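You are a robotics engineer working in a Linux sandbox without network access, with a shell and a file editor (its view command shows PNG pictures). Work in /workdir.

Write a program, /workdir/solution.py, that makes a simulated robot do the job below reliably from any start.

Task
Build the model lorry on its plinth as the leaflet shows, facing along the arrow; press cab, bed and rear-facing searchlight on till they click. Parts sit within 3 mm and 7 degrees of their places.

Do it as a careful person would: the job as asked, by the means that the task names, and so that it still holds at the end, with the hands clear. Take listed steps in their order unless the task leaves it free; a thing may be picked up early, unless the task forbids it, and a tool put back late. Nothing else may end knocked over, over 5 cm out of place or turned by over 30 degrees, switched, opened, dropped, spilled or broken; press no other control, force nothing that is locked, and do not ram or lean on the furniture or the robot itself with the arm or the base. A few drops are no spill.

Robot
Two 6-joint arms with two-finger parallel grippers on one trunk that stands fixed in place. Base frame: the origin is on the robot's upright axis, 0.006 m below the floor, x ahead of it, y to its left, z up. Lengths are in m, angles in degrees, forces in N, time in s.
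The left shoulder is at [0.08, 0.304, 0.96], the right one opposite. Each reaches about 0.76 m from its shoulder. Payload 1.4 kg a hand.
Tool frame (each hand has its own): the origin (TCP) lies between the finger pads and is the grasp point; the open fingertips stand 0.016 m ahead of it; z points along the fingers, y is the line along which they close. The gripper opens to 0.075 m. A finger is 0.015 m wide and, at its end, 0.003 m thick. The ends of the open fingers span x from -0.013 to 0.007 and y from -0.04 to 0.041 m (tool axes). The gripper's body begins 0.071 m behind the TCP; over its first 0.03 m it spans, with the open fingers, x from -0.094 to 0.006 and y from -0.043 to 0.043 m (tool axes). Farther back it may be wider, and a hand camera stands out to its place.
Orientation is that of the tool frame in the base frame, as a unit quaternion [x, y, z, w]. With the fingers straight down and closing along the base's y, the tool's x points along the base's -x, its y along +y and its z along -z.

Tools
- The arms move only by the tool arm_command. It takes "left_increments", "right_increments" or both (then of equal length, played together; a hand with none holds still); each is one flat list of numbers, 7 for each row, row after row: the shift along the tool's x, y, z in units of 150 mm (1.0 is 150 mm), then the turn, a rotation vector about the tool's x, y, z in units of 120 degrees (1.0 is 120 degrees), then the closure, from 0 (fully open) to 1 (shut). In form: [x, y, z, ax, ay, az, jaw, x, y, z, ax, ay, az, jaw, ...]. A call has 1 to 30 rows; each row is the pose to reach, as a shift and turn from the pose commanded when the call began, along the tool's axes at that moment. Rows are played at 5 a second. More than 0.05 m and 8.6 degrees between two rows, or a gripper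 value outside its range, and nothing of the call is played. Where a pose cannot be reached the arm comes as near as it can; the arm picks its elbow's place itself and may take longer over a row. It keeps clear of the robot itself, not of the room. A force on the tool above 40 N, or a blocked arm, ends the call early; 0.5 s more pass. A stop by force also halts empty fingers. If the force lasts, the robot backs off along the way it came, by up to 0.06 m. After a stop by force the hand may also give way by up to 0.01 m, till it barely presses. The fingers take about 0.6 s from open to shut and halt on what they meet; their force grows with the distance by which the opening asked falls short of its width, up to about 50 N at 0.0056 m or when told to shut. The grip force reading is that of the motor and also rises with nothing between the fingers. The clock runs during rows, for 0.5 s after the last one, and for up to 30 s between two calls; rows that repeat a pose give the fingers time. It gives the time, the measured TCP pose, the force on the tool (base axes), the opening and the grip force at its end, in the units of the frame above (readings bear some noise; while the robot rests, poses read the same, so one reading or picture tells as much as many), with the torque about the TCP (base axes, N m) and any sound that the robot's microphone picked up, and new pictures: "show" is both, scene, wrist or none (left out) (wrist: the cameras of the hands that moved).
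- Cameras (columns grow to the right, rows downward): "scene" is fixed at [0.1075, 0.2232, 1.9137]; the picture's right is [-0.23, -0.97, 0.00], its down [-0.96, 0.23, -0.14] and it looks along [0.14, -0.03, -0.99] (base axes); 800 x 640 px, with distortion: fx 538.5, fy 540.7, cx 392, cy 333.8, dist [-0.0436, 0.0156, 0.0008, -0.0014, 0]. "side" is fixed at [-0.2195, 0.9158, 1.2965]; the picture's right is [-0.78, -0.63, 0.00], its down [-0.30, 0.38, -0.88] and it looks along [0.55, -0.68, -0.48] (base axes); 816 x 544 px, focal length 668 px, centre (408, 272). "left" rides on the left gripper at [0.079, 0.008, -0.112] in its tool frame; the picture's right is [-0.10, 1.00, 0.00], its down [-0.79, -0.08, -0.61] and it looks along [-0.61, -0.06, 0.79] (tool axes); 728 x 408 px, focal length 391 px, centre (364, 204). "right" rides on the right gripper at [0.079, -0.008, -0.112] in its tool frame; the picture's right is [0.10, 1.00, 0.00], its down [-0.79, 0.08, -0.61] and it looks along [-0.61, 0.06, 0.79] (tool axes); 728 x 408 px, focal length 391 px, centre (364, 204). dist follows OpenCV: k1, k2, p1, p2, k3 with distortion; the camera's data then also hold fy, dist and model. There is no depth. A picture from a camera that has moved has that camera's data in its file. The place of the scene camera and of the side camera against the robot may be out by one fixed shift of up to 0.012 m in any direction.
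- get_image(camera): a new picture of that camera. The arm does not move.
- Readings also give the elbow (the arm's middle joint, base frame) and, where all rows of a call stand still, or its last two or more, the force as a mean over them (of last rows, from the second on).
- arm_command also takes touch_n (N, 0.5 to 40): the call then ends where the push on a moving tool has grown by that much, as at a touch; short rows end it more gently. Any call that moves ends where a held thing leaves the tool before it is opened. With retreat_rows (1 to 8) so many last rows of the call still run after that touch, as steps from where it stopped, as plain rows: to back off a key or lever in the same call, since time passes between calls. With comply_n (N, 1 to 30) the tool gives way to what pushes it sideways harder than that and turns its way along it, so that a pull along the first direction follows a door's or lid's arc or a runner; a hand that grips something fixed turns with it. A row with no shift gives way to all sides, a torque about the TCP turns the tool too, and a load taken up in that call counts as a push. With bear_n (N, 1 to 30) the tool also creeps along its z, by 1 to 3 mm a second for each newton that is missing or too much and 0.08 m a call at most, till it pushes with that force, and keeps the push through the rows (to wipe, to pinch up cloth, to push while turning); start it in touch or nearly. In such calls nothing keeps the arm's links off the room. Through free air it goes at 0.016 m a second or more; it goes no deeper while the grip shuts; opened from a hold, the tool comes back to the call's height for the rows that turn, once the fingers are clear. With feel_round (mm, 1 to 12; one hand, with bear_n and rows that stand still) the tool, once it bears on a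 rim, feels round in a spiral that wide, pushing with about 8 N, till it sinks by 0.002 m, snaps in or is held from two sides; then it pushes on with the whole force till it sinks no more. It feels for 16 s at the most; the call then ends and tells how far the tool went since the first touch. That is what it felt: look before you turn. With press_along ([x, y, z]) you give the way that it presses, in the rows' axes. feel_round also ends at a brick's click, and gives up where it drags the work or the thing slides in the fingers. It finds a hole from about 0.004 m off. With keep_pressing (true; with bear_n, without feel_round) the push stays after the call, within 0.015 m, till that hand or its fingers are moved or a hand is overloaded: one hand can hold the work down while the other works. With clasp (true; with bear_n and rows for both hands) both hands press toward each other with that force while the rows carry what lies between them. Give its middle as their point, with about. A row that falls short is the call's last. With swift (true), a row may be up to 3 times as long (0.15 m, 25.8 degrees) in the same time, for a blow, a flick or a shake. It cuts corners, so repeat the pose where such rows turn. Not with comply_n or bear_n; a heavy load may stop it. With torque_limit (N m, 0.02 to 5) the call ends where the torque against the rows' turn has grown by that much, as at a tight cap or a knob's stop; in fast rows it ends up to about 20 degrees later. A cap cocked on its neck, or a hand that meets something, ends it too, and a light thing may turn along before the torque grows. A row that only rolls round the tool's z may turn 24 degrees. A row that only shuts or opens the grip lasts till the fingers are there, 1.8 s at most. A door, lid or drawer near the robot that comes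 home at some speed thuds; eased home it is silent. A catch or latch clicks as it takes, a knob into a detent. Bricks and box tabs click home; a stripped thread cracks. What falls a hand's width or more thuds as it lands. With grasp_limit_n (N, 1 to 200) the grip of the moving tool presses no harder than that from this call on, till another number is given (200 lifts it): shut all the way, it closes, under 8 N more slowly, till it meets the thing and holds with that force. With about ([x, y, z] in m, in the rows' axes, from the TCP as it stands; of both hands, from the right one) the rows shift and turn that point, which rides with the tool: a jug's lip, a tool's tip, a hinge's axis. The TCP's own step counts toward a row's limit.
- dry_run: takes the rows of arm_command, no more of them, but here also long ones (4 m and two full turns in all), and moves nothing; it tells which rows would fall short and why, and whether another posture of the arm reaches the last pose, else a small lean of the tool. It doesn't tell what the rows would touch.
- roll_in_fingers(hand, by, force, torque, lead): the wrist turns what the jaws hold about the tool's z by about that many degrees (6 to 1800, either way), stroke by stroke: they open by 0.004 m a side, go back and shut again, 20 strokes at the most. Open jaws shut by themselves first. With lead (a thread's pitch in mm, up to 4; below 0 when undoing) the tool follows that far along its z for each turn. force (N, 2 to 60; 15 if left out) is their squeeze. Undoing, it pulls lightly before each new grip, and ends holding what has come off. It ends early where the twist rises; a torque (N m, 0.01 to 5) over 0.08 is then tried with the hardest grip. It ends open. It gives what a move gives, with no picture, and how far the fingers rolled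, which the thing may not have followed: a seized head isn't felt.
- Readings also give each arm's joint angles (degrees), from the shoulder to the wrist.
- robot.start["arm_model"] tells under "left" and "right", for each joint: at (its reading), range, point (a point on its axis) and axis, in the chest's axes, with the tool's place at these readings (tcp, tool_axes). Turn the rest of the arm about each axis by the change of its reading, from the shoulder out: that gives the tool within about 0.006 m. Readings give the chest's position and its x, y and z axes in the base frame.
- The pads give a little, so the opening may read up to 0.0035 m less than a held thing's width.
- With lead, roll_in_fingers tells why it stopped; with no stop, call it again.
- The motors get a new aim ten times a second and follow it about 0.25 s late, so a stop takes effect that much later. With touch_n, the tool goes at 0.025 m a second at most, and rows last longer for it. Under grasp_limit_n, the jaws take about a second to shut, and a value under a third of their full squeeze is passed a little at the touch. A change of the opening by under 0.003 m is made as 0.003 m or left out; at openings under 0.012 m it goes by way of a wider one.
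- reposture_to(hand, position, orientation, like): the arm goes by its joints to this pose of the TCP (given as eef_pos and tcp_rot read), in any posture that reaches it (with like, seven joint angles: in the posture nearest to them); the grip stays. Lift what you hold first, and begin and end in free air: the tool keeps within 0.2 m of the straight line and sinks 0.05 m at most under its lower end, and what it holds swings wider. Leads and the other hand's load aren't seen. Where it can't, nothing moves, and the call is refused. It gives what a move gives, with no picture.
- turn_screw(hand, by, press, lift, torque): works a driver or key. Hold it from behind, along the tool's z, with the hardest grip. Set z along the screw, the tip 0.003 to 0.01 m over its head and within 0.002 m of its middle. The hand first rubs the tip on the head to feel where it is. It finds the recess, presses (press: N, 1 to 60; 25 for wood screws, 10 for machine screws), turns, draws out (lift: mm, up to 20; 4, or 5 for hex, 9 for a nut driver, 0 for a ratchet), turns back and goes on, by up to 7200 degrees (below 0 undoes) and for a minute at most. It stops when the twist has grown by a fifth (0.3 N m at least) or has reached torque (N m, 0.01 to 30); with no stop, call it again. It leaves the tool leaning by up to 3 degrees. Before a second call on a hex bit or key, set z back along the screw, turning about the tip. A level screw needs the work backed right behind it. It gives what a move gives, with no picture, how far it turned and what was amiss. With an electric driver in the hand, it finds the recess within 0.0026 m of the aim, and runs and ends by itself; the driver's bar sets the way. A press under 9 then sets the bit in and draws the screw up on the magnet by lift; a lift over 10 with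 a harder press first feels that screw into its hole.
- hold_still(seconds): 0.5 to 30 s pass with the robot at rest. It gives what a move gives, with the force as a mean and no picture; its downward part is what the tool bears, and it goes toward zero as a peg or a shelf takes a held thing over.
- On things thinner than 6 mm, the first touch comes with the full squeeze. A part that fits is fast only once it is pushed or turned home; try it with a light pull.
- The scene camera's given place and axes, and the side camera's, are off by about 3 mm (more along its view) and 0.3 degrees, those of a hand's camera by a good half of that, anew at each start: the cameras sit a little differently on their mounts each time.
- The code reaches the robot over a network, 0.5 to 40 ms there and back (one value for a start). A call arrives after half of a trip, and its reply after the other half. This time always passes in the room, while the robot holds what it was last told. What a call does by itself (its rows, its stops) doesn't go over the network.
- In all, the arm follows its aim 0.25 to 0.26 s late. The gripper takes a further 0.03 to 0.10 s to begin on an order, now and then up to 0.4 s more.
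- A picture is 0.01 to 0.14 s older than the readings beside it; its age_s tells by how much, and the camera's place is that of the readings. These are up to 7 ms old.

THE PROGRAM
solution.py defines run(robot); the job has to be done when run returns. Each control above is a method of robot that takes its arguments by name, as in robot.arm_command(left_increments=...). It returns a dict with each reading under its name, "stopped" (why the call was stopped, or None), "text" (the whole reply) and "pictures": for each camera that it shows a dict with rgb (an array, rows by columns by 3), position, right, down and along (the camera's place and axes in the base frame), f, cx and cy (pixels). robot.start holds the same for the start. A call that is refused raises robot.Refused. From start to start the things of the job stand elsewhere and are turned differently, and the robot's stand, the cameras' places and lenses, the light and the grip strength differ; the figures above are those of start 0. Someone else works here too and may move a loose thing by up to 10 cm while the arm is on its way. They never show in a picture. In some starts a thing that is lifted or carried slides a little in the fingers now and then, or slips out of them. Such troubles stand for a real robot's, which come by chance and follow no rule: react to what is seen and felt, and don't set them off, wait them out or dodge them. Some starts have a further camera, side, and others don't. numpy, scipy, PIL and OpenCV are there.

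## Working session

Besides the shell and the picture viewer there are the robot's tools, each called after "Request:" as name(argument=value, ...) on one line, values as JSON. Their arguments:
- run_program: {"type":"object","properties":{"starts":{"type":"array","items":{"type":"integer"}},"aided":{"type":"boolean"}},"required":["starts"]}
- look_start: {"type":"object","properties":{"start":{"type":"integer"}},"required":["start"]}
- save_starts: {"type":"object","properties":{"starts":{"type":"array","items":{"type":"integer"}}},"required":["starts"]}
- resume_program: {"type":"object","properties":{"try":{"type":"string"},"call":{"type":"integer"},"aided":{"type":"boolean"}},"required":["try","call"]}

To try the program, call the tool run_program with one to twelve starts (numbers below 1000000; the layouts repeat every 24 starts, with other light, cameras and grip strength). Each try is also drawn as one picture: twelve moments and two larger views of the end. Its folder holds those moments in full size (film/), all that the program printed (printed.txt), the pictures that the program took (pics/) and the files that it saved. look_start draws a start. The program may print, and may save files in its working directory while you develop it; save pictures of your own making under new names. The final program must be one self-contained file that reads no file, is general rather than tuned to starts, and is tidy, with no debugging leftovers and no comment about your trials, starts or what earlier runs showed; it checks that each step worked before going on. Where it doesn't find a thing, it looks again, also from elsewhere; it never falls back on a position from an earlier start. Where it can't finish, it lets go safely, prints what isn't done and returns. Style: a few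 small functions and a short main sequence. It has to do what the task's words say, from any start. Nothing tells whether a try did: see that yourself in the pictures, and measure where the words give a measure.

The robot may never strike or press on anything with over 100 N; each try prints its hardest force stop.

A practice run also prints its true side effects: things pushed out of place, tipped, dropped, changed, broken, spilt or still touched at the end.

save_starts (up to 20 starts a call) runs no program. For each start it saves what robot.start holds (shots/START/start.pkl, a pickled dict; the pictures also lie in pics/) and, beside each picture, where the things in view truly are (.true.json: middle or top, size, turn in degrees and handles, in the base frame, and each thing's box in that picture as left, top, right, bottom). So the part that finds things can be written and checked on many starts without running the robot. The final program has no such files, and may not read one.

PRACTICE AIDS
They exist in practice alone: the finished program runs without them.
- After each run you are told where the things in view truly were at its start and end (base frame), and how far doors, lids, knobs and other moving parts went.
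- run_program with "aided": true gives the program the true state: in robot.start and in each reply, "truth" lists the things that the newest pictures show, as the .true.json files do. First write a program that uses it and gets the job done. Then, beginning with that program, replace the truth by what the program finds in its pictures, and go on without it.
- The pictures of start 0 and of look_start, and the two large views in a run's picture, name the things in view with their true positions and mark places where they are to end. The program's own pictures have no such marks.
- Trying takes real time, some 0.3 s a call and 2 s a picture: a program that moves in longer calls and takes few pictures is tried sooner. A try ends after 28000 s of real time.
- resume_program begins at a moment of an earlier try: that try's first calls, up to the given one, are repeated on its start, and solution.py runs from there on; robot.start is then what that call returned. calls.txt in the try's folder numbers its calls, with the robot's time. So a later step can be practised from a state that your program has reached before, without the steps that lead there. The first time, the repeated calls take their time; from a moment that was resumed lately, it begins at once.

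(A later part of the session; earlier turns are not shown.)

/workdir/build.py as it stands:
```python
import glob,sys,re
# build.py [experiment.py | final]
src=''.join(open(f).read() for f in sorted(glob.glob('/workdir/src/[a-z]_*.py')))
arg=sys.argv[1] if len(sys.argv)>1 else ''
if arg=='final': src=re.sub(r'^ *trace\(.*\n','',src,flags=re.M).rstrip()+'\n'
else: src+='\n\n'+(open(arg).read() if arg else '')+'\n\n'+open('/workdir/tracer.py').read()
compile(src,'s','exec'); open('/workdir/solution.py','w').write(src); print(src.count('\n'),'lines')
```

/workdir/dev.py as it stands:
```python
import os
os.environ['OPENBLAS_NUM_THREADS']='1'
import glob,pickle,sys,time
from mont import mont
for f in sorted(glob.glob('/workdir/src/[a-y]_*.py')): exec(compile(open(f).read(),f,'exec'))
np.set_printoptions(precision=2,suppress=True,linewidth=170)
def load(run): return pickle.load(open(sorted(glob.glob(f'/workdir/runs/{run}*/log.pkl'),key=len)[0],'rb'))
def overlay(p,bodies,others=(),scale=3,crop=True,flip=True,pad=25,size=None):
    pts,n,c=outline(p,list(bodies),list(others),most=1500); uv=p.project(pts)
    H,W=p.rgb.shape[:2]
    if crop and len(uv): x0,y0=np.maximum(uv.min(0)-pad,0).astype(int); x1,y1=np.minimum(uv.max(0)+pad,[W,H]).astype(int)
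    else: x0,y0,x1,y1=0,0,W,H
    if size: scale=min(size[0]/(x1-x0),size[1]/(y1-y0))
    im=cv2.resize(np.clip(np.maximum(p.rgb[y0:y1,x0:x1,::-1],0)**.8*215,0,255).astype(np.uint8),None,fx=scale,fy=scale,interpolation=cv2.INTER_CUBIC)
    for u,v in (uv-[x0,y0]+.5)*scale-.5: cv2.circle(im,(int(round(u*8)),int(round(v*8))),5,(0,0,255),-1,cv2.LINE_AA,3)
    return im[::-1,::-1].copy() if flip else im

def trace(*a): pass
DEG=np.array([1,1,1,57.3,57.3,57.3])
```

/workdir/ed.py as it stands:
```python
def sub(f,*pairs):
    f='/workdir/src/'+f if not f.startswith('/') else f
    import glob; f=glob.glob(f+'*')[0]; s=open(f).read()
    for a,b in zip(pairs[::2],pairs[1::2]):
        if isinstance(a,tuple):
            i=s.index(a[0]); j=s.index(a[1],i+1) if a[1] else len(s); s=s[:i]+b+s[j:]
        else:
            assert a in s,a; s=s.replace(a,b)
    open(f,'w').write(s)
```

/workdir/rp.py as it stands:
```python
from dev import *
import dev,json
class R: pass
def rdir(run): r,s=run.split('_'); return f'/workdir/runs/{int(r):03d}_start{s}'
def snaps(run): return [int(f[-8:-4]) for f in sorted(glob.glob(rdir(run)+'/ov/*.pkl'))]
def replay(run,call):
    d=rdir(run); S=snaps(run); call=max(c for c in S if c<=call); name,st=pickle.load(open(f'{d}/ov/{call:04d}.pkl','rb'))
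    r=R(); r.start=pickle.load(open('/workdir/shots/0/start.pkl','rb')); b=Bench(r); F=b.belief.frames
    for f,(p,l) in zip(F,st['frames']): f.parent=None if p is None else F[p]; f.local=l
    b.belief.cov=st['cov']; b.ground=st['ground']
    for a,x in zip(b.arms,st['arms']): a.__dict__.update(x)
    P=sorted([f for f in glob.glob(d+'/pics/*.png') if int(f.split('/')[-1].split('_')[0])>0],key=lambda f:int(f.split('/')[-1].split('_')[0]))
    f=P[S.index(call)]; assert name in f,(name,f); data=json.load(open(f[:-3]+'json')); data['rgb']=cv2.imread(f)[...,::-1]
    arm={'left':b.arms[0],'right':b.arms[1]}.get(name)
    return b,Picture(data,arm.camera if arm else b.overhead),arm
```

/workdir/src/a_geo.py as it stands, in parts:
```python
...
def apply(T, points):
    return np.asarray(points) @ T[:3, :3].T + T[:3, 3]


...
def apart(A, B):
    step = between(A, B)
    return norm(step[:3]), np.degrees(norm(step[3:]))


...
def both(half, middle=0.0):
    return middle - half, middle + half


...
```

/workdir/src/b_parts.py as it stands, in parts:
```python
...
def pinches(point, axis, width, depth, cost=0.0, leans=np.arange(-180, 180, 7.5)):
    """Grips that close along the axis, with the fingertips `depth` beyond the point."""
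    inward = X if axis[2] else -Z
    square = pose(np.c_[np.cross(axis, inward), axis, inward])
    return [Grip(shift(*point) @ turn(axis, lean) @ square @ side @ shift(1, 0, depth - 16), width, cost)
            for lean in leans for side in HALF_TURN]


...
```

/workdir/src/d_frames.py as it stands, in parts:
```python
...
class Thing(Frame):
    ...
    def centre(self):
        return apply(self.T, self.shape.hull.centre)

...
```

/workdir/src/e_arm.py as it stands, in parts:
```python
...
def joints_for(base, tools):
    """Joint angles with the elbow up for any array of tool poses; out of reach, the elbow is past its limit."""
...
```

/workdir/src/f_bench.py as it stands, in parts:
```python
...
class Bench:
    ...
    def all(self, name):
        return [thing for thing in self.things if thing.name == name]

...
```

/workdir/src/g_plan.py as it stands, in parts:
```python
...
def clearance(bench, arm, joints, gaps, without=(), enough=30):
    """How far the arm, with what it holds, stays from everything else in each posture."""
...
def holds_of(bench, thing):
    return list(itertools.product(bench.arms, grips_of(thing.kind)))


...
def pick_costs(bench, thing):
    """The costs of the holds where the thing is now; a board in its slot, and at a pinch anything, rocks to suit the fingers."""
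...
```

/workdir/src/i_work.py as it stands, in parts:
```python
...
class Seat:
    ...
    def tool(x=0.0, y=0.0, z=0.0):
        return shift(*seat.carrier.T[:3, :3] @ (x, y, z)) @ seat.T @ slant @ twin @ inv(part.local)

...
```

```bash
cd /workdir && cat > /tmp/x.py <<'E'
from ed import sub
sub('b_','''    grips += pinches((0, 42.1, 0), X, 42, 4, 7, (-60, -45, -30, 0, 30, 45, 60))
''','''    grips += pinches((0, 42.1, 0), X, 42, 4, 7, (-60, -45, -30, 0, 30, 45, 60))
    grips += [grip for y in both(16) for grip in pinches((0, y, 0), X, 12, 4.5, 6, (-20, -10, 0, 10, 20))]
''')
E
python3 - < /tmp/x.py
cat > /tmp/x.py <<'E'
from rp import *
b,p,arm=replay('66_5036',228); t=max(b.all('axle'),key=lambda t:t.centre[0])
for c in (1,.6,.36):
    for a in b.arms: a.caution=c; a.mishaps=[]
    f,st=pick_costs(b,t); H=holds_of(b,t)
    for k in np.argsort(f)[:5]:
        if np.isfinite(f[k]):
            T=st[k]@H[k][1].tool; j=joints_for(H[k][0].base,T)
            print(c,round(f[k],1),apply(H[k][1].tool,(0,0,16)).round(),H[k][1].tool[:3,2],np.degrees(j).round(),clearance(b,H[k][0],j[None],25,[t]))
t=b['chassis']
for c in (1,.6,.36):
    for a in b.arms: a.caution=c; a.mishaps=[]
    f,st=pick_costs(b,t); H=holds_of(b,t)
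    for k in np.argsort(f)[:3]:
        if np.isfinite(f[k]):
            T=st[k]@H[k][1].tool; j=joints_for(H[k][0].base,T)
            print(c,round(f[k],1),H[k][1].width,apply(H[k][1].tool,(0,0,16)).round(),H[k][1].tool[:3,2],np.degrees(j).round(),apart(st[k],t.T))
E
python3 - < /tmp/x.py
```

```text
0.6 25.4 [ 0. -2. -4.] [ 0.   -0.64 -0.77] [ -7.  93.  27.  -6. -19. -77.] [2.95]
0.36 24.0 [ 0. -2. -4.] [ 0.   -0.64 -0.77] [ -7.  93.  27.  -6. -19. -77.] [3.91]
0.6 25.4 50 [ 4.  0. -9.] [ 0.5   0.   -0.87] [  3.  75.  34.  51. -23. -83.] (np.float64(2.54262573833177), np.float64(17.999999999999993))
0.6 25.8 50 [ 5.  0. -9.] [ 0.61  0.   -0.79] [  1.  76.  34.  50. -32. -85.] (np.float64(2.54262573833177), np.float64(17.999999999999993))
0.6 26.5 50 [ 5.  0. -9.] [ 0.13  0.   -0.99] [ 2. 77. 30. 55. -1. 95.] (np.float64(2.54262573833177), np.float64(17.999999999999993))
0.36 24.9 50 [ 4.  0. -9.] [ 0.5   0.   -0.87] [  3.  75.  34.  51. -23. -83.] (np.float64(2.54262573833177), np.float64(17.999999999999993))
0.36 25.1 50 [ 5.  0. -9.] [ 0.13  0.   -0.99] [ 2. 77. 30. 55. -1. 95.] (np.float64(2.54262573833177), np.float64(17.999999999999993))
0.36 25.4 50 [ 5.  0. -9.] [ 0.61  0.   -0.79] [  1.  76.  34.  50. -32. -85.] (np.float64(2.54262573833177), np.float64(17.999999999999993))
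```

```bash
cd /workdir && ls && diff -r src src_058; rm -rf src; cp -r src_058 src; python3 build.py final && python3 unused.py; wc solution.py; du -sh /workdir
```

```text
all4.sh
an1.py
an10.py
an11.py
an12.py
an13.py
an2.py
an3.py
an4.py
an5.py
an6.py
an7.py
an8.py
an9.py
avg.py
ba.py
ba2.py
base0.py
bm.py
bm1.pkl
bm2.pkl
build.py
cal0.py
cal1.py
cal2.py
cal3.py
cal4.py
cal5.py
cal6.py
cal7.py
crop.py
db.pkl
dev.py
dims.json
dims2.json
ed.py
ex1.py
ex2.py
ex3.py
ex4.py
ex5.py
ex6.py
exp_deaf.py
exp_drop.py
exp_far.py
far.py
feas.py
fing.py
fp.py
held.py
hv.py
ins.py
jd.py
k0.py
k1.py
lay.py
lf.py
lf2.py
lg.py
lv.py
mkbench.py
mkdb.py
mont.py
newfit.py
o1
o2
obs1.pkl
obs2.pkl
obs_14_0.pkl
obs_14_1.pkl
obs_14_14.pkl
obs_14_19.pkl
obs_14_2.pkl
obs_14_5.pkl
obs_14_8.pkl
obs_14_9.pkl
off.py
ortho.py
ov.py
pics
plot.py
pm.py
pm2.py
reach.py
rp.py
runs
shots
show.py
sm.py
solution.py
src
src_055
src_058
src_draw
stand.py
start0
sync.py
t1.py
t10.py
t11.py
t12.py
t13.py
t14.py
t15.py
t16.py
t17.py
t18.py
t19.py
t2.py
t20.py
t21.py
t3.py
t4.py
t4b.py
t4c.py
t5.py
t6.py
t7.py
t8.py
t9.py
tracer.py
unused.py
variants.txt
views.py
vw.py
w4.py
x1.py
x2.py
x3.py
zv.py
diff -r src/b_parts.py src_058/b_parts.py
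64d63
<     grips += [grip for y in both(16) for grip in pinches((0, y, 0), X, 12, 4.5, 6, (-20, -10, 0, 10, 20))]
2303 lines
once: []
attributes never read: []
suspicious: []
lines 2303 longest 149 longest function (33, 'insert')
  2303  14749 117798 solution.py
2.4G	/workdir
```

```bash
cd /workdir && sed -n 1,560p solution.py
```

```text
"""Builds the model lorry on its plinth, part by part in the leaflet's order.

Lengths are in mm and poses are 4x4 matrices. Things are found by fitting their shapes to the
pictures. The lorry's frame lies on the middle of the plinth's top, x along the arrow, z up.
"""
import contextlib
import copy
import functools
import itertools

import cv2
import numpy as np
from scipy.linalg import block_diag
from scipy.ndimage import distance_transform_edt
from scipy.spatial import ConvexHull
from scipy.spatial.transform import Rotation

norm = np.linalg.norm
X, Y, Z = np.eye(3)
SAME = np.eye(4)


# ---------------------------------------------------------------- poses

def pose(rotation=np.eye(3), place=(0, 0, 0)):
    T = np.eye(4)
    T[:3, :3], T[:3, 3] = rotation, place
    return T


def shift(x=0.0, y=0.0, z=0.0):
    return pose(place=(x, y, z))


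def rot(vector):
    return cv2.Rodrigues(np.asarray(vector, float))[0]


def turn(axis, degrees):
    return pose(rot(np.radians(degrees) * np.asarray(axis)))


def inv(T):
    return pose(T[:3, :3].T, -T[:3, :3].T @ T[:3, 3])


def apply(T, points):
    return np.asarray(points) @ T[:3, :3].T + T[:3, 3]


def rotvec(R):
    v = np.array([R[2, 1] - R[1, 2], R[0, 2] - R[2, 0], R[1, 0] - R[0, 1]]) / 2
    cos = (R[0, 0] + R[1, 1] + R[2, 2] - 1) / 2
    if cos < -0.99:
        return Rotation.from_matrix(R[:3, :3]).as_rotvec()
    return v * np.arctan2(norm(v), cos) / max(norm(v), 1e-12)


def nudged(T, step):
    """T shifted by step[:3] and turned about its own origin by step[3:], both in the outer axes."""
    return pose(rot(step[3:]) @ T[:3, :3], T[:3, 3] + step[:3])


def between(A, B):
    """The step that nudges A to B."""
    return np.r_[B[:3, 3] - A[:3, 3], rotvec(B[:3, :3] @ A[:3, :3].T)]


def apart(A, B):
    step = between(A, B)
    return norm(step[:3]), np.degrees(norm(step[3:]))


def lever(arm):
    """Maps a step about one point to the same motion about a point that lies `arm` farther on."""
    M = np.eye(6)
    M[:3, 3:] = np.cross(np.eye(3), arm).T
    return M


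def spread(mm, degrees):
    """Covariance of a step with these standard deviations."""
    return np.diag(np.r_[np.ones(3) * mm, np.ones(3) * np.radians(degrees)] ** 2)


def lying(mm, degrees):
    """Uncertainty of a thing that lies on something level."""
    return spread((mm, mm, 0.5), (1, 1, degrees))


# ---------------------------------------------------------------- shapes

class Solid:
    """A convex piece of one colour."""

    def __init__(self, points, colour):
        hull = ConvexHull(np.asarray(points, float))
        self.planes, face = np.unique(hull.equations.round(4), axis=0, return_inverse=True)
        self.points, self.colour = hull.points[hull.vertices], np.array(colour, float)
        self.half = np.ptp(self.points, axis=0) / 2
        self.centre = self.points.min(0) + self.half
        self.radius = norm(self.points - self.centre, axis=1).max()
        face = face.ravel()
        i, k = np.nonzero(face[:, None] < face[hull.neighbors])
        self.edges = hull.points[np.c_[hull.simplices[i, (k + 1) % 3], hull.simplices[i, (k + 2) % 3]]]
        self.sides = self.planes[np.c_[face[i], face[hull.neighbors[i, k]]]]

    def box_distance(self, points):
        out = np.abs(points - self.centre) - self.half
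        return norm(np.maximum(out, 0), axis=-1) + np.minimum(out.max(-1), 0)

    def distance(self, points):
        gaps = self.box_distance(points)
        near = gaps < 8
        gaps[near] = np.maximum(gaps[near], (points[near] @ self.planes[:, :3].T + self.planes[:, 3]).max(1))
        return gaps


class Shape:
    def __init__(self, solids):
        self.solids = solids
        self.edges = np.concatenate([s.edges for s in solids])
        self.sides = np.concatenate([s.sides for s in solids])
        self.hull = Solid(np.concatenate([s.points for s in solids]), (0, 0, 0))

    def distance(self, points, within):
        """How far points are from the shape at least; it is looked at more closely `within` that distance."""
        gaps = self.hull.box_distance(points)
        near = gaps < within
        if near.any():
            gaps[near] = np.min([solid.distance(points[near]) for solid in self.solids], 0)
        return gaps

    def skin(self, spacing):
        """Points that cover the surface."""
        points = []
        for solid in self.solids:
            for a, b, c in solid.points[ConvexHull(solid.points).simplices]:
                n = int(max(norm(b - a), norm(c - a), norm(c - b)) / spacing) + 1
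                points += [a + ((b - a) * i + (c - a) * k) / n for i in range(n + 1) for k in range(n + 1 - i)]
        points = np.array(points)
        points, kept = points[np.argsort(-norm(points - self.hull.centre, axis=1))], []
        while len(points):
            kept.append(points[0])
            points = points[norm(points - points[0], axis=1) > 0.8 * spacing]
        return np.array(kept)


def box(x, y, z, colour, T=SAME):
    return Solid(apply(T, list(itertools.product(x, y, z))), colour)


def both(half, middle=0.0):
    return middle - half, middle + half


def tenon(x, y, z, bevel, colour):
    top = itertools.product((x[0] + bevel, x[1] - bevel), (y[0] + bevel, y[1] - bevel), z[1:])
    return Solid([*itertools.product(x, y, (z[0], z[1] - bevel)), *top], colour)


def rounded(x, y, z, radius, colour):
    ball = np.array([v for v in itertools.product((-1, -0.58, 0, 0.58, 1), repeat=3) if max(np.abs(v)) == 1
                     and (0 in v or min(np.abs(v)) == 1)])
    cores = np.array(list(itertools.product(*[(a + radius, b - radius) for a, b in (x, y, z)])))
    return Solid((cores[:, None] + radius * ball / norm(ball, axis=1)[:, None]).reshape(-1, 3), colour)


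def lathe(profile, colour, T=SAME, facets=20):
    """A body of revolution about z; the profile lists (radius, height)."""
    angles = np.arange(facets) * 2 * np.pi / facets
    return Solid(apply(T, [(r * np.cos(a), r * np.sin(a), z) for r, z in profile for a in angles]), colour)


def prism(outline, z, colour, T=SAME):
    return Solid(apply(T, [(x, y, h) for x, y in outline for h in z]), colour)


def cast(bodies, eye, rays):
    """Distance, shaded colour and body number of what each unit ray meets among (shape, pose) bodies."""
    depth, which = np.full(len(rays), np.inf), np.full(len(rays), -1)
    colour = np.tile(TABLE, (len(rays), 1))

    def towards(solid, origin, dirs):
        gap = solid.centre - origin
        reach = gap @ gap - solid.radius ** 2
        return np.nonzero(dirs @ gap > (np.sqrt(reach) if reach > 0 else -np.inf))[0]

    for number, (shape, T) in enumerate(bodies):
        origin, dirs = apply(inv(T), eye), rays @ T[:3, :3]
        near = towards(shape.hull, origin, dirs)
        dirs = dirs[near].astype(np.float32)
        for solid in shape.solids if len(near) else ():
            some = towards(solid, origin, dirs)
            height = (solid.planes[:, :3] @ origin + solid.planes[:, 3]).astype(np.float32)
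            front = height > 0
            if not len(some) or not front.any():
                continue
            scaled = (solid.planes[:, :3] / -np.where(height == 0, -1e-6, height)[:, None]).astype(np.float32)
            nearness = scaled[front] @ dirs[some].T
            enter, leave = nearness.min(0), (scaled[~front] @ dirs[some].T).max(0)
            hit = (enter > leave) & (enter > 1 / depth[near[some]])
            index = near[some[hit]]
            up = (solid.planes[front, :3] @ T[2, :3])[nearness[:, hit].argmin(0)]
            depth[index], which[index] = 1 / enter[hit], number
            colour[index] = solid.colour * (0.68 + 0.32 * up)[:, None]
    return depth, colour, which


# ---------------------------------------------------------------- the things

TABLE = np.array([0.92, 0.92, 0.92])
GREEN, WOOD, BLACK, IRON = (0.42, 0.56, 0.35), (1.08, 0.9, 0.68), (0.24, 0.24, 0.24), (0.33, 0.33, 0.32)
FELT, BROWN, OAK, GREY = (0.76, 0.72, 0.65), (0.6, 0.4, 0.33), (0.82, 0.6, 0.4), (0.68, 0.72, 0.72)
WHITE, CREAM, BRASS, GLASS = (1.2, 1.2, 1.2), (1.15, 1.13, 0.98), (0.98, 0.82, 0.48), (0.95, 1.08, 1.2)
RED, BLUE, SHADE = (0.9, 0.3, 0.28), (0.33, 0.52, 1.0), (0.15, 0.25, 0.12)
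AXLES = (78, -38, -86)
PLINTH_TOP = 12.5
WIDEST = 75.0
HALF_TURN = (SAME, turn(Z, 180))
SLOTS = [shift(0, y, 22) for y in (-36, 0, 36)]
LEAFLET_INK = """12232222222232122320 11111211122111221012 10021101221002110012 25675133711787103711
                 14311244423645214565 11112221122211134443 21113210131101221123 11411117111342111511
                 11466236543762153421 22464355555554255531 21132311131133111111 12541113112799268772
                 26651136415975269782 46672355521211111111"""


class Kind:
    """A shape, the ways it can lie or lean on something, the poses that look the same, and the ways to grip it."""

    def __init__(self, name, solids, ups=(Z,), twins=(SAME,), grips=()):
        self.name, self.shape, self.twins = name, Shape(solids), np.array(twins)
        self.rests = [self.resting(np.array(up) / norm(up)) for up in ups]
        self.tilts = [self.resting((turn(Z, 137.5 * k) @ turn(X, np.degrees(np.arccos(1 - (k + 0.5) / 40))))[:3, 2]) for k in range(80)]
        self.grips = grips

    def resting(self, up):
        axis = np.cross(up, Z) if abs(up[2]) < 1 else X
        T = turn(axis / norm(axis), np.degrees(np.arccos(up[2])))
        x, y, _ = apply(T, self.shape.hull.centre)
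        return shift(-x, -y, -apply(T, self.shape.hull.points)[:, 2].min()) @ T


class Grip:
    def __init__(self, tool, width, cost, ease=13):
        self.tool, self.width, self.cost, self.opening = tool, width, cost, min(width + ease, WIDEST)


def pinches(point, axis, width, depth, cost=0.0, leans=np.arange(-180, 180, 7.5)):
    """Grips that close along the axis, with the fingertips `depth` beyond the point."""
    inward = X if axis[2] else -Z
    square = pose(np.c_[np.cross(axis, inward), axis, inward])
    return [Grip(shift(*point) @ turn(axis, lean) @ square @ side @ shift(1, 0, depth - 16), width, cost)
            for lean in leans for side in HALF_TURN]


def plinth():
    solids = [rounded(both(139.7), both(67.7), (-PLINTH_TOP, -0.2), 3.9, BROWN), box(both(134), both(62), (-0.2, 0), FELT),
              box((-5, 24.8), both(4.1, 44), (0, 0.1), WHITE), prism([(24.8, 33.8), (24.8, 54.2), (45.2, 44)], (0, 0.1), WHITE)]
    for x, s in itertools.product(AXLES, (1, -1)):
        solids += [box(both(16.7, x), (s * 50.1, s * 53.9), (0, 3.1), WOOD)]
        solids += [box((x + k * 12.9, x + k * 16.7), (s * 35.1, s * 50.1), (0, 3.1), WOOD) for k in (1, -1)]
    return Kind("plinth", solids)


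def axle():
    solids = [lathe([(5.9, -27), (5.9, 27)], BLACK, turn(X, 90))]
    for T in (turn(X, 90), turn(X, -90)):
        solids += [lathe([(9.4, 27), (9.4, 35.2)], BLACK, T), lathe([(18.5, 35.2), (21, 37.7), (21, 46.4), (18.5, 49)], BLACK, T)]
    twins = [side @ turn(Y, a) for side in HALF_TURN for a in range(0, 360, 10)]
    grips = pinches((0, 0, 0), X, 12, 12, leans=range(-50, 51, 10)) + pinches((0, 0, 0), X, 12, 4.5, 4, range(-40, 41, 20))
    grips += pinches((0, 42.1, 0), X, 42, 4, 7, (-60, -45, -30, 0, 30, 45, 60))
    by_wheel = [Grip(grip.tool, grip.width, 3, 26) for grip in pinches((0, 42.1, 15.5), Y, 13.8, 2.8, leans=(-30, 0, 30))]
    return Kind("axle", solids, (Z, Y), twins, grips[::2] + by_wheel)


def chassis():
    solids = [rounded((-111.8, 118.4), both(25.05), (-13.6, 0), 1.65, IRON), box((118.4, 124), both(39.8), (-11.6, -5.3), IRON)]
    solids += [tenon(both(long, x), both(wide), (0, 8.1), 1.45, WOOD)
               for x, long, wide in ((-58, 30.1, 8.05), (28.3, 8.05, 14.05), (75.9, 12.05, 7.05), (107.4, 2.55, 11.05))]
    wing = [(12.3, -8.1), (48.4, -8), (61.3, 3.9), (78.45, 9), (96.7, 4.8), (106.3, -6.1)]
    for s in (1, -1):
        solids += [Solid([(x, s * y, z - d) for x, z in ends for y in (25, 50) for d in (0, 1.75)], GREEN)
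                   for ends in zip(wing, wing[1:])]
        solids += [box((x + k * 6.9, x + k * 13.1), (s * 15.2, s * 25.2), (-25, -13.6), BLACK) for x in AXLES for k in (1, -1)]
    grips = pinches((-2, 0, -6.3), Y, 50, 7) + pinches((3, 0, -5.5), Y, 50, 4, 1) + pinches((28.35, 0, 4), X, 16, 1.5, 5)
    return Kind("chassis", solids, (Z, -Z), grips=grips)


def bonnet():
    solids = [rounded(both(23.5), both(19.95), (0, 35.7), 5.2, GREEN), box(both(22), both(0.8), (35.7, 36.1), IRON),
              box(both(12.2), both(7.2), (-0.1, 0), SHADE)]
    solids += [box(both(0.8, 5 * k), (s * 19.95, s * 20.15), (11.4, 25.6), BLACK) for k in range(-3, 4) for s in (1, -1)]
    grips = pinches((0, 0, 23), Y, 40, 7) + pinches((0, 0, 23), X, 47, 7) + pinches((0, 0, 17.9), Z, 36, 8, 1)
    grips += pinches((0, 0, 27), Y, 40, 3, 2, range(-52, 53, 4)) + pinches((0, 0, 27), X, 47, 3, 2, range(-52, 53, 4))
    return Kind("bonnet", solids, (Z, X, Y, -Z), HALF_TURN, grips)


def radiator():
    solids = [rounded(both(7.1), both(21.1), (0, 40.3), 3.3, GREEN), lathe([(2.6, 40.3), (2.6, 42.8)], BRASS, facets=12),
              box((7.1, 7.4), both(15), (5.3, 33.8), (0.5, 0.5, 0.5))]
    for T in (shift(0, y, 25.8) @ turn(Y, 90) for y in both(26)):
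        solids += [lathe([(5.1, 1.3), (5.1, 9.8)], BLACK, T, 12), lathe([(4.9, 9.8), (4.9, 10.3)], CREAM, T, 12)]
    grips = pinches((-1, 0, 35.5), Y, 42.2, 3.5) + pinches((5, 0, 25.8), Y, 62.2, 9, 1) + pinches((0, 0, 26), X, 14.8, 8)
    grips += pinches((-4, 0, 31), Y, 42.2, 1.5, 2) + pinches((5.5, 0, 25.8), Y, 62.2, 4, 2.5)
    grips += [grip for y in both(27.2) for grip in pinches((5.6, y, 22), X, 9, 0, 9)]
    return Kind("radiator", solids, (Z, X, (-1, 0, 0.15), -Z), grips=grips)


def cab():
    solids = [rounded(both(23), both(29), (0, 62.2), 3.1, GREEN), rounded((-24.1, 27), both(29.5), (61.2, 66), 2.2, IRON),
              box(both(8.2), both(14.2), (-0.1, 0), SHADE)]
    for s in (1, -1):
        solids += [box((-10.2, 16.7), (s * 29, s * 29.2), (37.9, 57.3), GLASS), box((23, 23.2), (s * 1.5, s * 24.2), (40, 57), GLASS)]
        solids += [prism([(0, 10.5), (-2.9, 0), (2.9, 0)], both(0.2), RED, shift(3, s * 29, 20) @ turn(X, 90) @ turn(Z, a))
                   for a in range(0, 360, 72)]
    grips = pinches((0, 0, 36), Y, 59, 10) + pinches((-8, 0, 44), Y, 59, 7, 1) + pinches((1.5, 0, 56), X, 51.2, 8, 2)
    grips += pinches((-13, 0, 33), Z, 66.2, 7, 3)
    return Kind("cab", solids, ((-1, 0, 0.07), Z, X, Y, -Y, -Z), grips=grips)


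def bed():
    solids = [box(both(59.5), both(47.15), (11.5, 16.1), WOOD), box((54.1, 59.6), both(46.95), (16.1, 50), GREEN),
              box(both(52.5), both(23.3), (0, 11.5), BLACK), box(both(11.85, 23.65), both(11.85), (16.1, 32), GREEN),
              tenon(both(5, 23.65), both(5), (32, 40.4), 1.4, WOOD), lathe([(4, 16.1), (4, 32.5), (2.8, 34.5)], WOOD, shift(-18.55), 12)]
    posts = [(x, y) for x in ((46.05, 54.1), (-48.4, -40.5)) for y in ((34.45, 37.15), (43.4, 47.05))]
    posts += [((-59.5, -48.4), (34.3, 47.05)), ((-59.5, -57.15), (26.5, 34.3)), ((-50.85, -48.4), (26.5, 34.3))]
    solids += [box(x, s * np.array(y), (16.1, 32.15), BLACK) for x, y in posts for s in (1, -1)]
    grips = pinches((23.5, 0, 27), Y, 24, 7) + pinches((23.5, 0, 27), X, 24, 7) + pinches((0, 0, 5), Y, 47, 3, 2)
    grips += [grip for y in both(33) for grip in pinches((56.85, y, 43), X, 5.5, 4, 15)]
    return Kind("bed", solids, (Z, (0.16, 0, -1), -X, Y, -Y), grips=grips)


def spare():
    solids = [lathe([(20.2, -5), (20.8, -4.4), (20.8, 4.4), (20.2, 5)], BLACK), lathe([(12.1, -5.1), (12.1, 5.1)], GREEN),
              lathe([(6, -6.9), (6, 6.9)], GREEN, facets=12), lathe([(4.6, -7), (4.6, 7)], (0.1, 0.14, 0.08), facets=12)]
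    twins = [turn(Z, a) @ turn(X, b) for a in range(0, 360, 12) for b in (0, 180)]
    grips = pinches((0, 0, 0), Y, 42, 3, 0, range(-60, 61, 10)) + pinches((0, 0, 2), Y, 42, 1, 2, range(-60, 61, 4))
    return Kind("spare wheel", solids, (Z, X), twins, grips[::2])


def board(name, length):
    grips = pinches((0, 0, 6), Y, 5, 6, leans=range(-60, 61, 10))[::2] + pinches((length / 2 - 12, 0, 0), Z, 28, 1, 1)
    grips += pinches((length / 2 - 12, 0, 0), Z, 28, -0.7, 2, [s * lean for s in (1, -1) for lean in (66, 74, 106, 114)])
    grips += pinches((0, 0, 9), X, length, 4, 3, range(-60, 61, 10))[::2] if length < WIDEST else []
    half = tenon(both(length / 2), both(2.5), (0, 14), 1.5, GREEN).points
    return Kind(name, [Solid([*half, *-half], GREEN)], (Y, Z), [*HALF_TURN, turn(X, 180), turn(Y, 180)], grips)


def searchlight():
    drum = shift(0, 0, 38.3) @ turn(Y, -50.5)
    solids = [rounded(both(12.05), both(12.05), (0, 12.3), 1.8, GREY), box(both(4.7), both(21), (12.3, 15.5), GREY),
              lathe([(16.6, -8.7), (16.6, 13.3)], GREY, drum), lathe([(17.15, 12.8), (17.15, 13.8)], BRASS, drum),
              lathe([(15.15, 13.3), (15.15, 13.85)], CREAM, drum), box(both(5.1), both(5.1), (-0.1, 0), IRON)]
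    solids += [box(both(4.7), (s * 18, s * 21), (15.5, 43.2), GREY) for s in (1, -1)]
    grips = pinches((0, 0, 29), Y, 42, 10) + pinches((0, 0, 6), X, 24, 4, 2) + pinches((0, 0, 36), Y, 42, 1.5, 5)
    ups = (-1, 0, 0.13), Z, (1, 0, 0.29), (1, 0, -0.82), *[(x, s, 0.15) for x in (0, 1.1) for s in (1, -1)]
    return Kind("searchlight", solids, ups, grips=grips)


def block():
    ribs = [box(both(30), (y + s * 3.45, y + s * 10.8), (8, 17.3), OAK) for y in (-36, 0, 36) for s in (1, -1)]
    grips = pinches((0, 0, 11), X, 60, 6)
    for y in both(45.5):
        grips += pinches((0, y, 8.5), X, 60, 2.5, 1) + pinches((0, y, 8.5), X, 60, 1.5, 8, (-49, -45, -41, 41, 45, 49))
    return Kind("slotted block", [box(both(30), both(50), (0, 8), OAK)] + ribs, grips=grips)


def rocked(degrees, pivot=-8):
    """How a board moves as it leans in a slot."""
    return shift(0, 0, pivot) @ turn(X, degrees) @ shift(0, 0, -pivot)


def bottle():
    return Kind("paint bottle", [lathe([(28, 0), (28, 100), (15, 120)], BLUE), lathe([(28.2, 25), (28.2, 80)], (1, 1.05, 1.2)),
                                 lathe([(16, 120), (16, 142)], WHITE)])


LEAFLET = Kind("leaflet", [box((0, 300), both(210), (-3, 0), WHITE)], ((0.885, 0, 0.466),))
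SIDE_BOARD, TAIL_BOARD = board("side board", 100), board("tail board", 67)


# ---------------------------------------------------------------- seeing

class Picture:
    """An image with the table scaled to white, and the pose T of its camera."""

    def __init__(self, data, frame=None):
        axes = np.array([data["right"], data["down"], data["along"]]).T
        self.given, self.frame = pose(Rotation.from_matrix(axes).as_matrix(), 1000 * np.array(data["position"])), frame
        self.f = np.array([data["f"], data.get("fy", data["f"])])
        self.centre = np.array([data["cx"], data["cy"]]) - 0.5
        self.dist = np.array(data.get("dist", np.zeros(5)), float)
        rgb = np.asarray(data["rgb"], np.float32)
        few = cv2.blur(rgb, (5, 5))[::6, ::6].reshape(-1, 3)
        pale = few[few.min(1) >= 0.86 * few.max(1)]
        pale = pale[np.argsort(pale.sum(1))] if len(pale) > 100 else few[np.argsort(few.sum(1))]
        pale = pale[pale.sum(1) >= 0.75 * pale[int(0.93 * len(pale))].sum()]
        self.rgb = rgb / np.maximum(np.median(pale, 0), 1)

    @property
    def T(self):
        return self.frame.T if self.frame else self.given

    @property
    def eye(self):
        return self.T[:3, 3]

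    def taken_from(self, T):
        """The same camera at another pose."""
        other = copy.copy(self)
        other.given, other.frame = T, None
        return other

    def distort(self, p):
        k1, k2, p1, p2, k3 = self.dist
        x, y, r2 = p[..., 0], p[..., 1], (p * p).sum(-1)
        gain = 1 + r2 * (k1 + r2 * (k2 + r2 * k3))
        return np.stack([x * gain + 2 * p1 * x * y + p2 * (r2 + 2 * x * x),
                         y * gain + 2 * p2 * x * y + p1 * (r2 + 2 * y * y)], -1)

    def project(self, points):
        p = apply(inv(self.T), points)
        p = p[..., :2] / np.maximum(p[..., 2:], 1)
        return (self.distort(p) if self.dist.any() else p) * self.f + self.centre

    def rays(self, pixels):
        p = seen = (np.asarray(pixels, float) - self.centre) / self.f
        for _ in range(4 * self.dist.any()):
            p = p + seen - self.distort(p)
        rays = np.concatenate([p, np.ones_like(p[..., :1])], -1) @ self.T[:3, :3].T
        return rays / norm(rays, axis=-1, keepdims=True)

    def inside(self, pixels, margin=4):
        return ((pixels > margin) & (pixels < np.array(self.rgb.shape[1::-1]) - 1 - margin)).all(-1)

    def sample(self, pixels):
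        return cv2.remap(self.rgb, pixels.astype(np.float32), None, cv2.INTER_CUBIC, borderMode=cv2.BORDER_REPLICATE)


def tone(rgb):
    """Brightness and two hues, scaled so that one material varies by about 1 in each."""
    r, g, b = np.moveaxis(np.log(np.maximum(rgb, 0) + 0.1), -1, 0)
    return np.stack([(r + g + b) / 0.9, (r - g) / 0.09, (r + g - 2 * b) / 0.28], -1).astype(np.float32)


def likeness(a, b):
    d = (a - b) ** 2
    return 16 / (4 + d[..., 0] + d[..., 1] + d[..., 2]) ** 2


class Search:
    """Matches the colours of a thing against a picture in which the other bodies are known, leaving out the leaflet's print."""

    def __init__(self, picture, members, others):
        self.picture, self.members, self.others = picture, members, others
        self.size = members[0][0].hull.radius
        self.step, self.yaws = self.spacing()
        height, width = picture.rgb.shape[:2]
        grid = np.stack(np.meshgrid(np.arange(1.5, width, 4), np.arange(1.5, height, 4)), -1)
        depth, colour, which = cast(others, picture.eye, picture.rays(grid).reshape(-1, 3))
        depth[np.isin(which, [k for k, (shape, _) in enumerate(others) if shape is LEAFLET.shape])] = 0
        known = np.c_[tone(colour), np.minimum(depth, 1e4)].reshape(*grid.shape[:2], 4).astype(np.float32)
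        known = cv2.resize(known, (width, height), interpolation=cv2.INTER_NEAREST)
        tones = tone(cv2.blur(picture.rgb, (3, 3)))
        self.layers = tones, likeness(tones, known[..., :3]), known[..., 3].copy()

    def spacing(self):
        """The distance between the places to try, and the turns to try at each."""
        return max(5, self.size / 14), np.linspace(0, 360, int(max(18, self.size / 4)), endpoint=False)

    def sight(self, points):
        """Column, row and distance of points."""
        return np.r_[self.picture.project(points).T, [norm(points - self.picture.eye, axis=1)]]

    def at(self, sights):
        """The tones seen there, how well the known bodies explain them, and whether the view is free."""
        u, v, distance = sights.astype(np.float32)
        seen, explained, depth = (cv2.remap(layer, u, v, cv2.INTER_NEAREST) for layer in self.layers)
        return seen, explained, depth > distance

    def pattern(self, T, count):
        """Points on the thing and on a rim around it, its tones there, and weights that are negative on the rim."""
        bodies, eye = [(shape, T @ local) for shape, local in self.members], self.picture.eye
        corners = np.concatenate([apply(B, shape.hull.points) for shape, B in bodies]) - eye
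        ahead = corners.mean(0) / norm(corners.mean(0))
        flat = corners / (corners @ ahead)[:, None] - ahead
        axes = np.linalg.svd(flat - flat.mean(0), full_matrices=False)[2][:2]
        low, high = (flat @ axes.T).min(0), (flat @ axes.T).max(0)
        step = np.sqrt(np.prod(high - low) / count)
        rim = max(1.5, 0.14 * np.sqrt(count))
        grid = np.stack(np.meshgrid(*[np.arange(a - rim * step, b + rim * step, step) for a, b in zip(low, high)]), -1)
        grid += np.random.default_rng(0).uniform(-0.35, 0.35, grid.shape) * step
        rays = (ahead + grid @ axes).reshape(-1, 3)
        rays /= norm(rays, axis=1)[:, None]
        depth, colour, which = cast(bodies, eye, rays)
        away, nearest = distance_transform_edt(which.reshape(grid.shape[:2]) < 0, return_indices=True)
        keep = away.ravel() <= rim
        nearest, on = np.ravel_multi_index(tuple(nearest), away.shape).ravel()[keep], which[keep] >= 0
        tones = tone(colour[nearest])
        contrast = 1.05 - likeness(tones, tone(TABLE))
        return eye + rays[keep] * depth[nearest, None], tones, np.where(on, 0.6 / contrast[on].sum(), -0.4 / contrast[~on].sum())

    def sights(self, points, T, steps):
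        points = np.r_[points, T[None, :3, 3]]
        here = self.sight(points)
        slide = np.stack([self.sight(points + axis) - here for axis in (X, Y, Z)], -1)
        motion = np.dstack([slide, np.cross(points - T[:3, 3], slide), here[..., None]])
        motion = (motion[:, :-1] - motion[:, -1:]).transpose(0, 2, 1)
        return np.c_[steps, np.ones(len(steps))] @ motion + self.sight(T[:3, 3] + steps[:, :3])[..., None]

    def scores(self, pattern, T, steps):
        """How well the pattern matches after each step; about 0 for no match, 1 at best."""
        points, tones, weights = pattern
        seen, explained, visible = self.at(self.sights(points, T, steps))
        return ((likeness(seen, tones) - explained) * visible) @ weights

    def polish(self, T, doubt=lying(2, 4)):
        fit = Fit(self.picture, self.members, T, doubt, self.others)
        return fit.T, (0.4 + 0.6 * fit.score) * self.scores(self.pattern(fit.T, 900), fit.T, np.zeros((1, 6)))[0]

    def climb(self, T, cov, tries=500):
        """The best pose within the uncertainty, and its score."""
        pattern, random = self.pattern(T, 260), np.random.default_rng(0)
        root = np.linalg.cholesky(cov + 1e-10 * np.eye(6)).T
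        best = np.zeros((1, 6))
        for width in (1.2, 0.5, 0.25, 0.1):
            trials = np.r_[best, best[random.integers(len(best), size=tries)] + width * random.normal(size=(tries, 6))]
            scores = self.scores(pattern, T, trials @ root)
            order = np.argsort(0.002 * (trials ** 2).sum(1) - scores)
            best = trials[order[:8]]
        return nudged(T, best[0] @ root), scores[order[0]]

    def sweep(self, rest, spots, count):
        """The likeliest poses of a thing that lies as `rest` on one of the spots, turned any way."""
        tile = 0.45 * norm(spots.mean(0) - self.picture.eye)
        tiles = np.unique(((spots - spots.mean(0)) / tile).round(), axis=0, return_inverse=True)[1].ravel()
        found = []
        for some, yaw in itertools.product((spots[tiles == k] for k in range(tiles.max() + 1)), self.yaws):
            T = shift(*some.mean(0)) @ turn(Z, yaw) @ rest
            scores = self.scores(self.pattern(T, max(70, self.size)), T, np.c_[some - some.mean(0), 0 * some])
            found += [(scores[k], yaw, some[k]) for k in np.argsort(-scores)[:12] if scores[k] > 0.05]
        kept = []
        for _, yaw, spot in sorted(found, key=lambda f: -f[0]):
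            same_place = [abs((yaw - a + 180) % 360 - 180) for a, s in kept if norm(spot - s) < self.size]
            if len(same_place) < 5 and min(same_place, default=180) > 50:
                kept.append((yaw, spot))
            if len(kept) == count:
                break
        return [shift(*spot) @ turn(Z, yaw) @ rest for yaw, spot in kept]


class LeafletSearch(Search):
    """Matches the leaflet by how dark its print is in each square of the page."""

    def spacing(self):
        return 10, range(-60, 61, 3)

    def pattern(self, T, _):
        ink = np.array([list(row) for row in LEAFLET_INK.split()], float)
```

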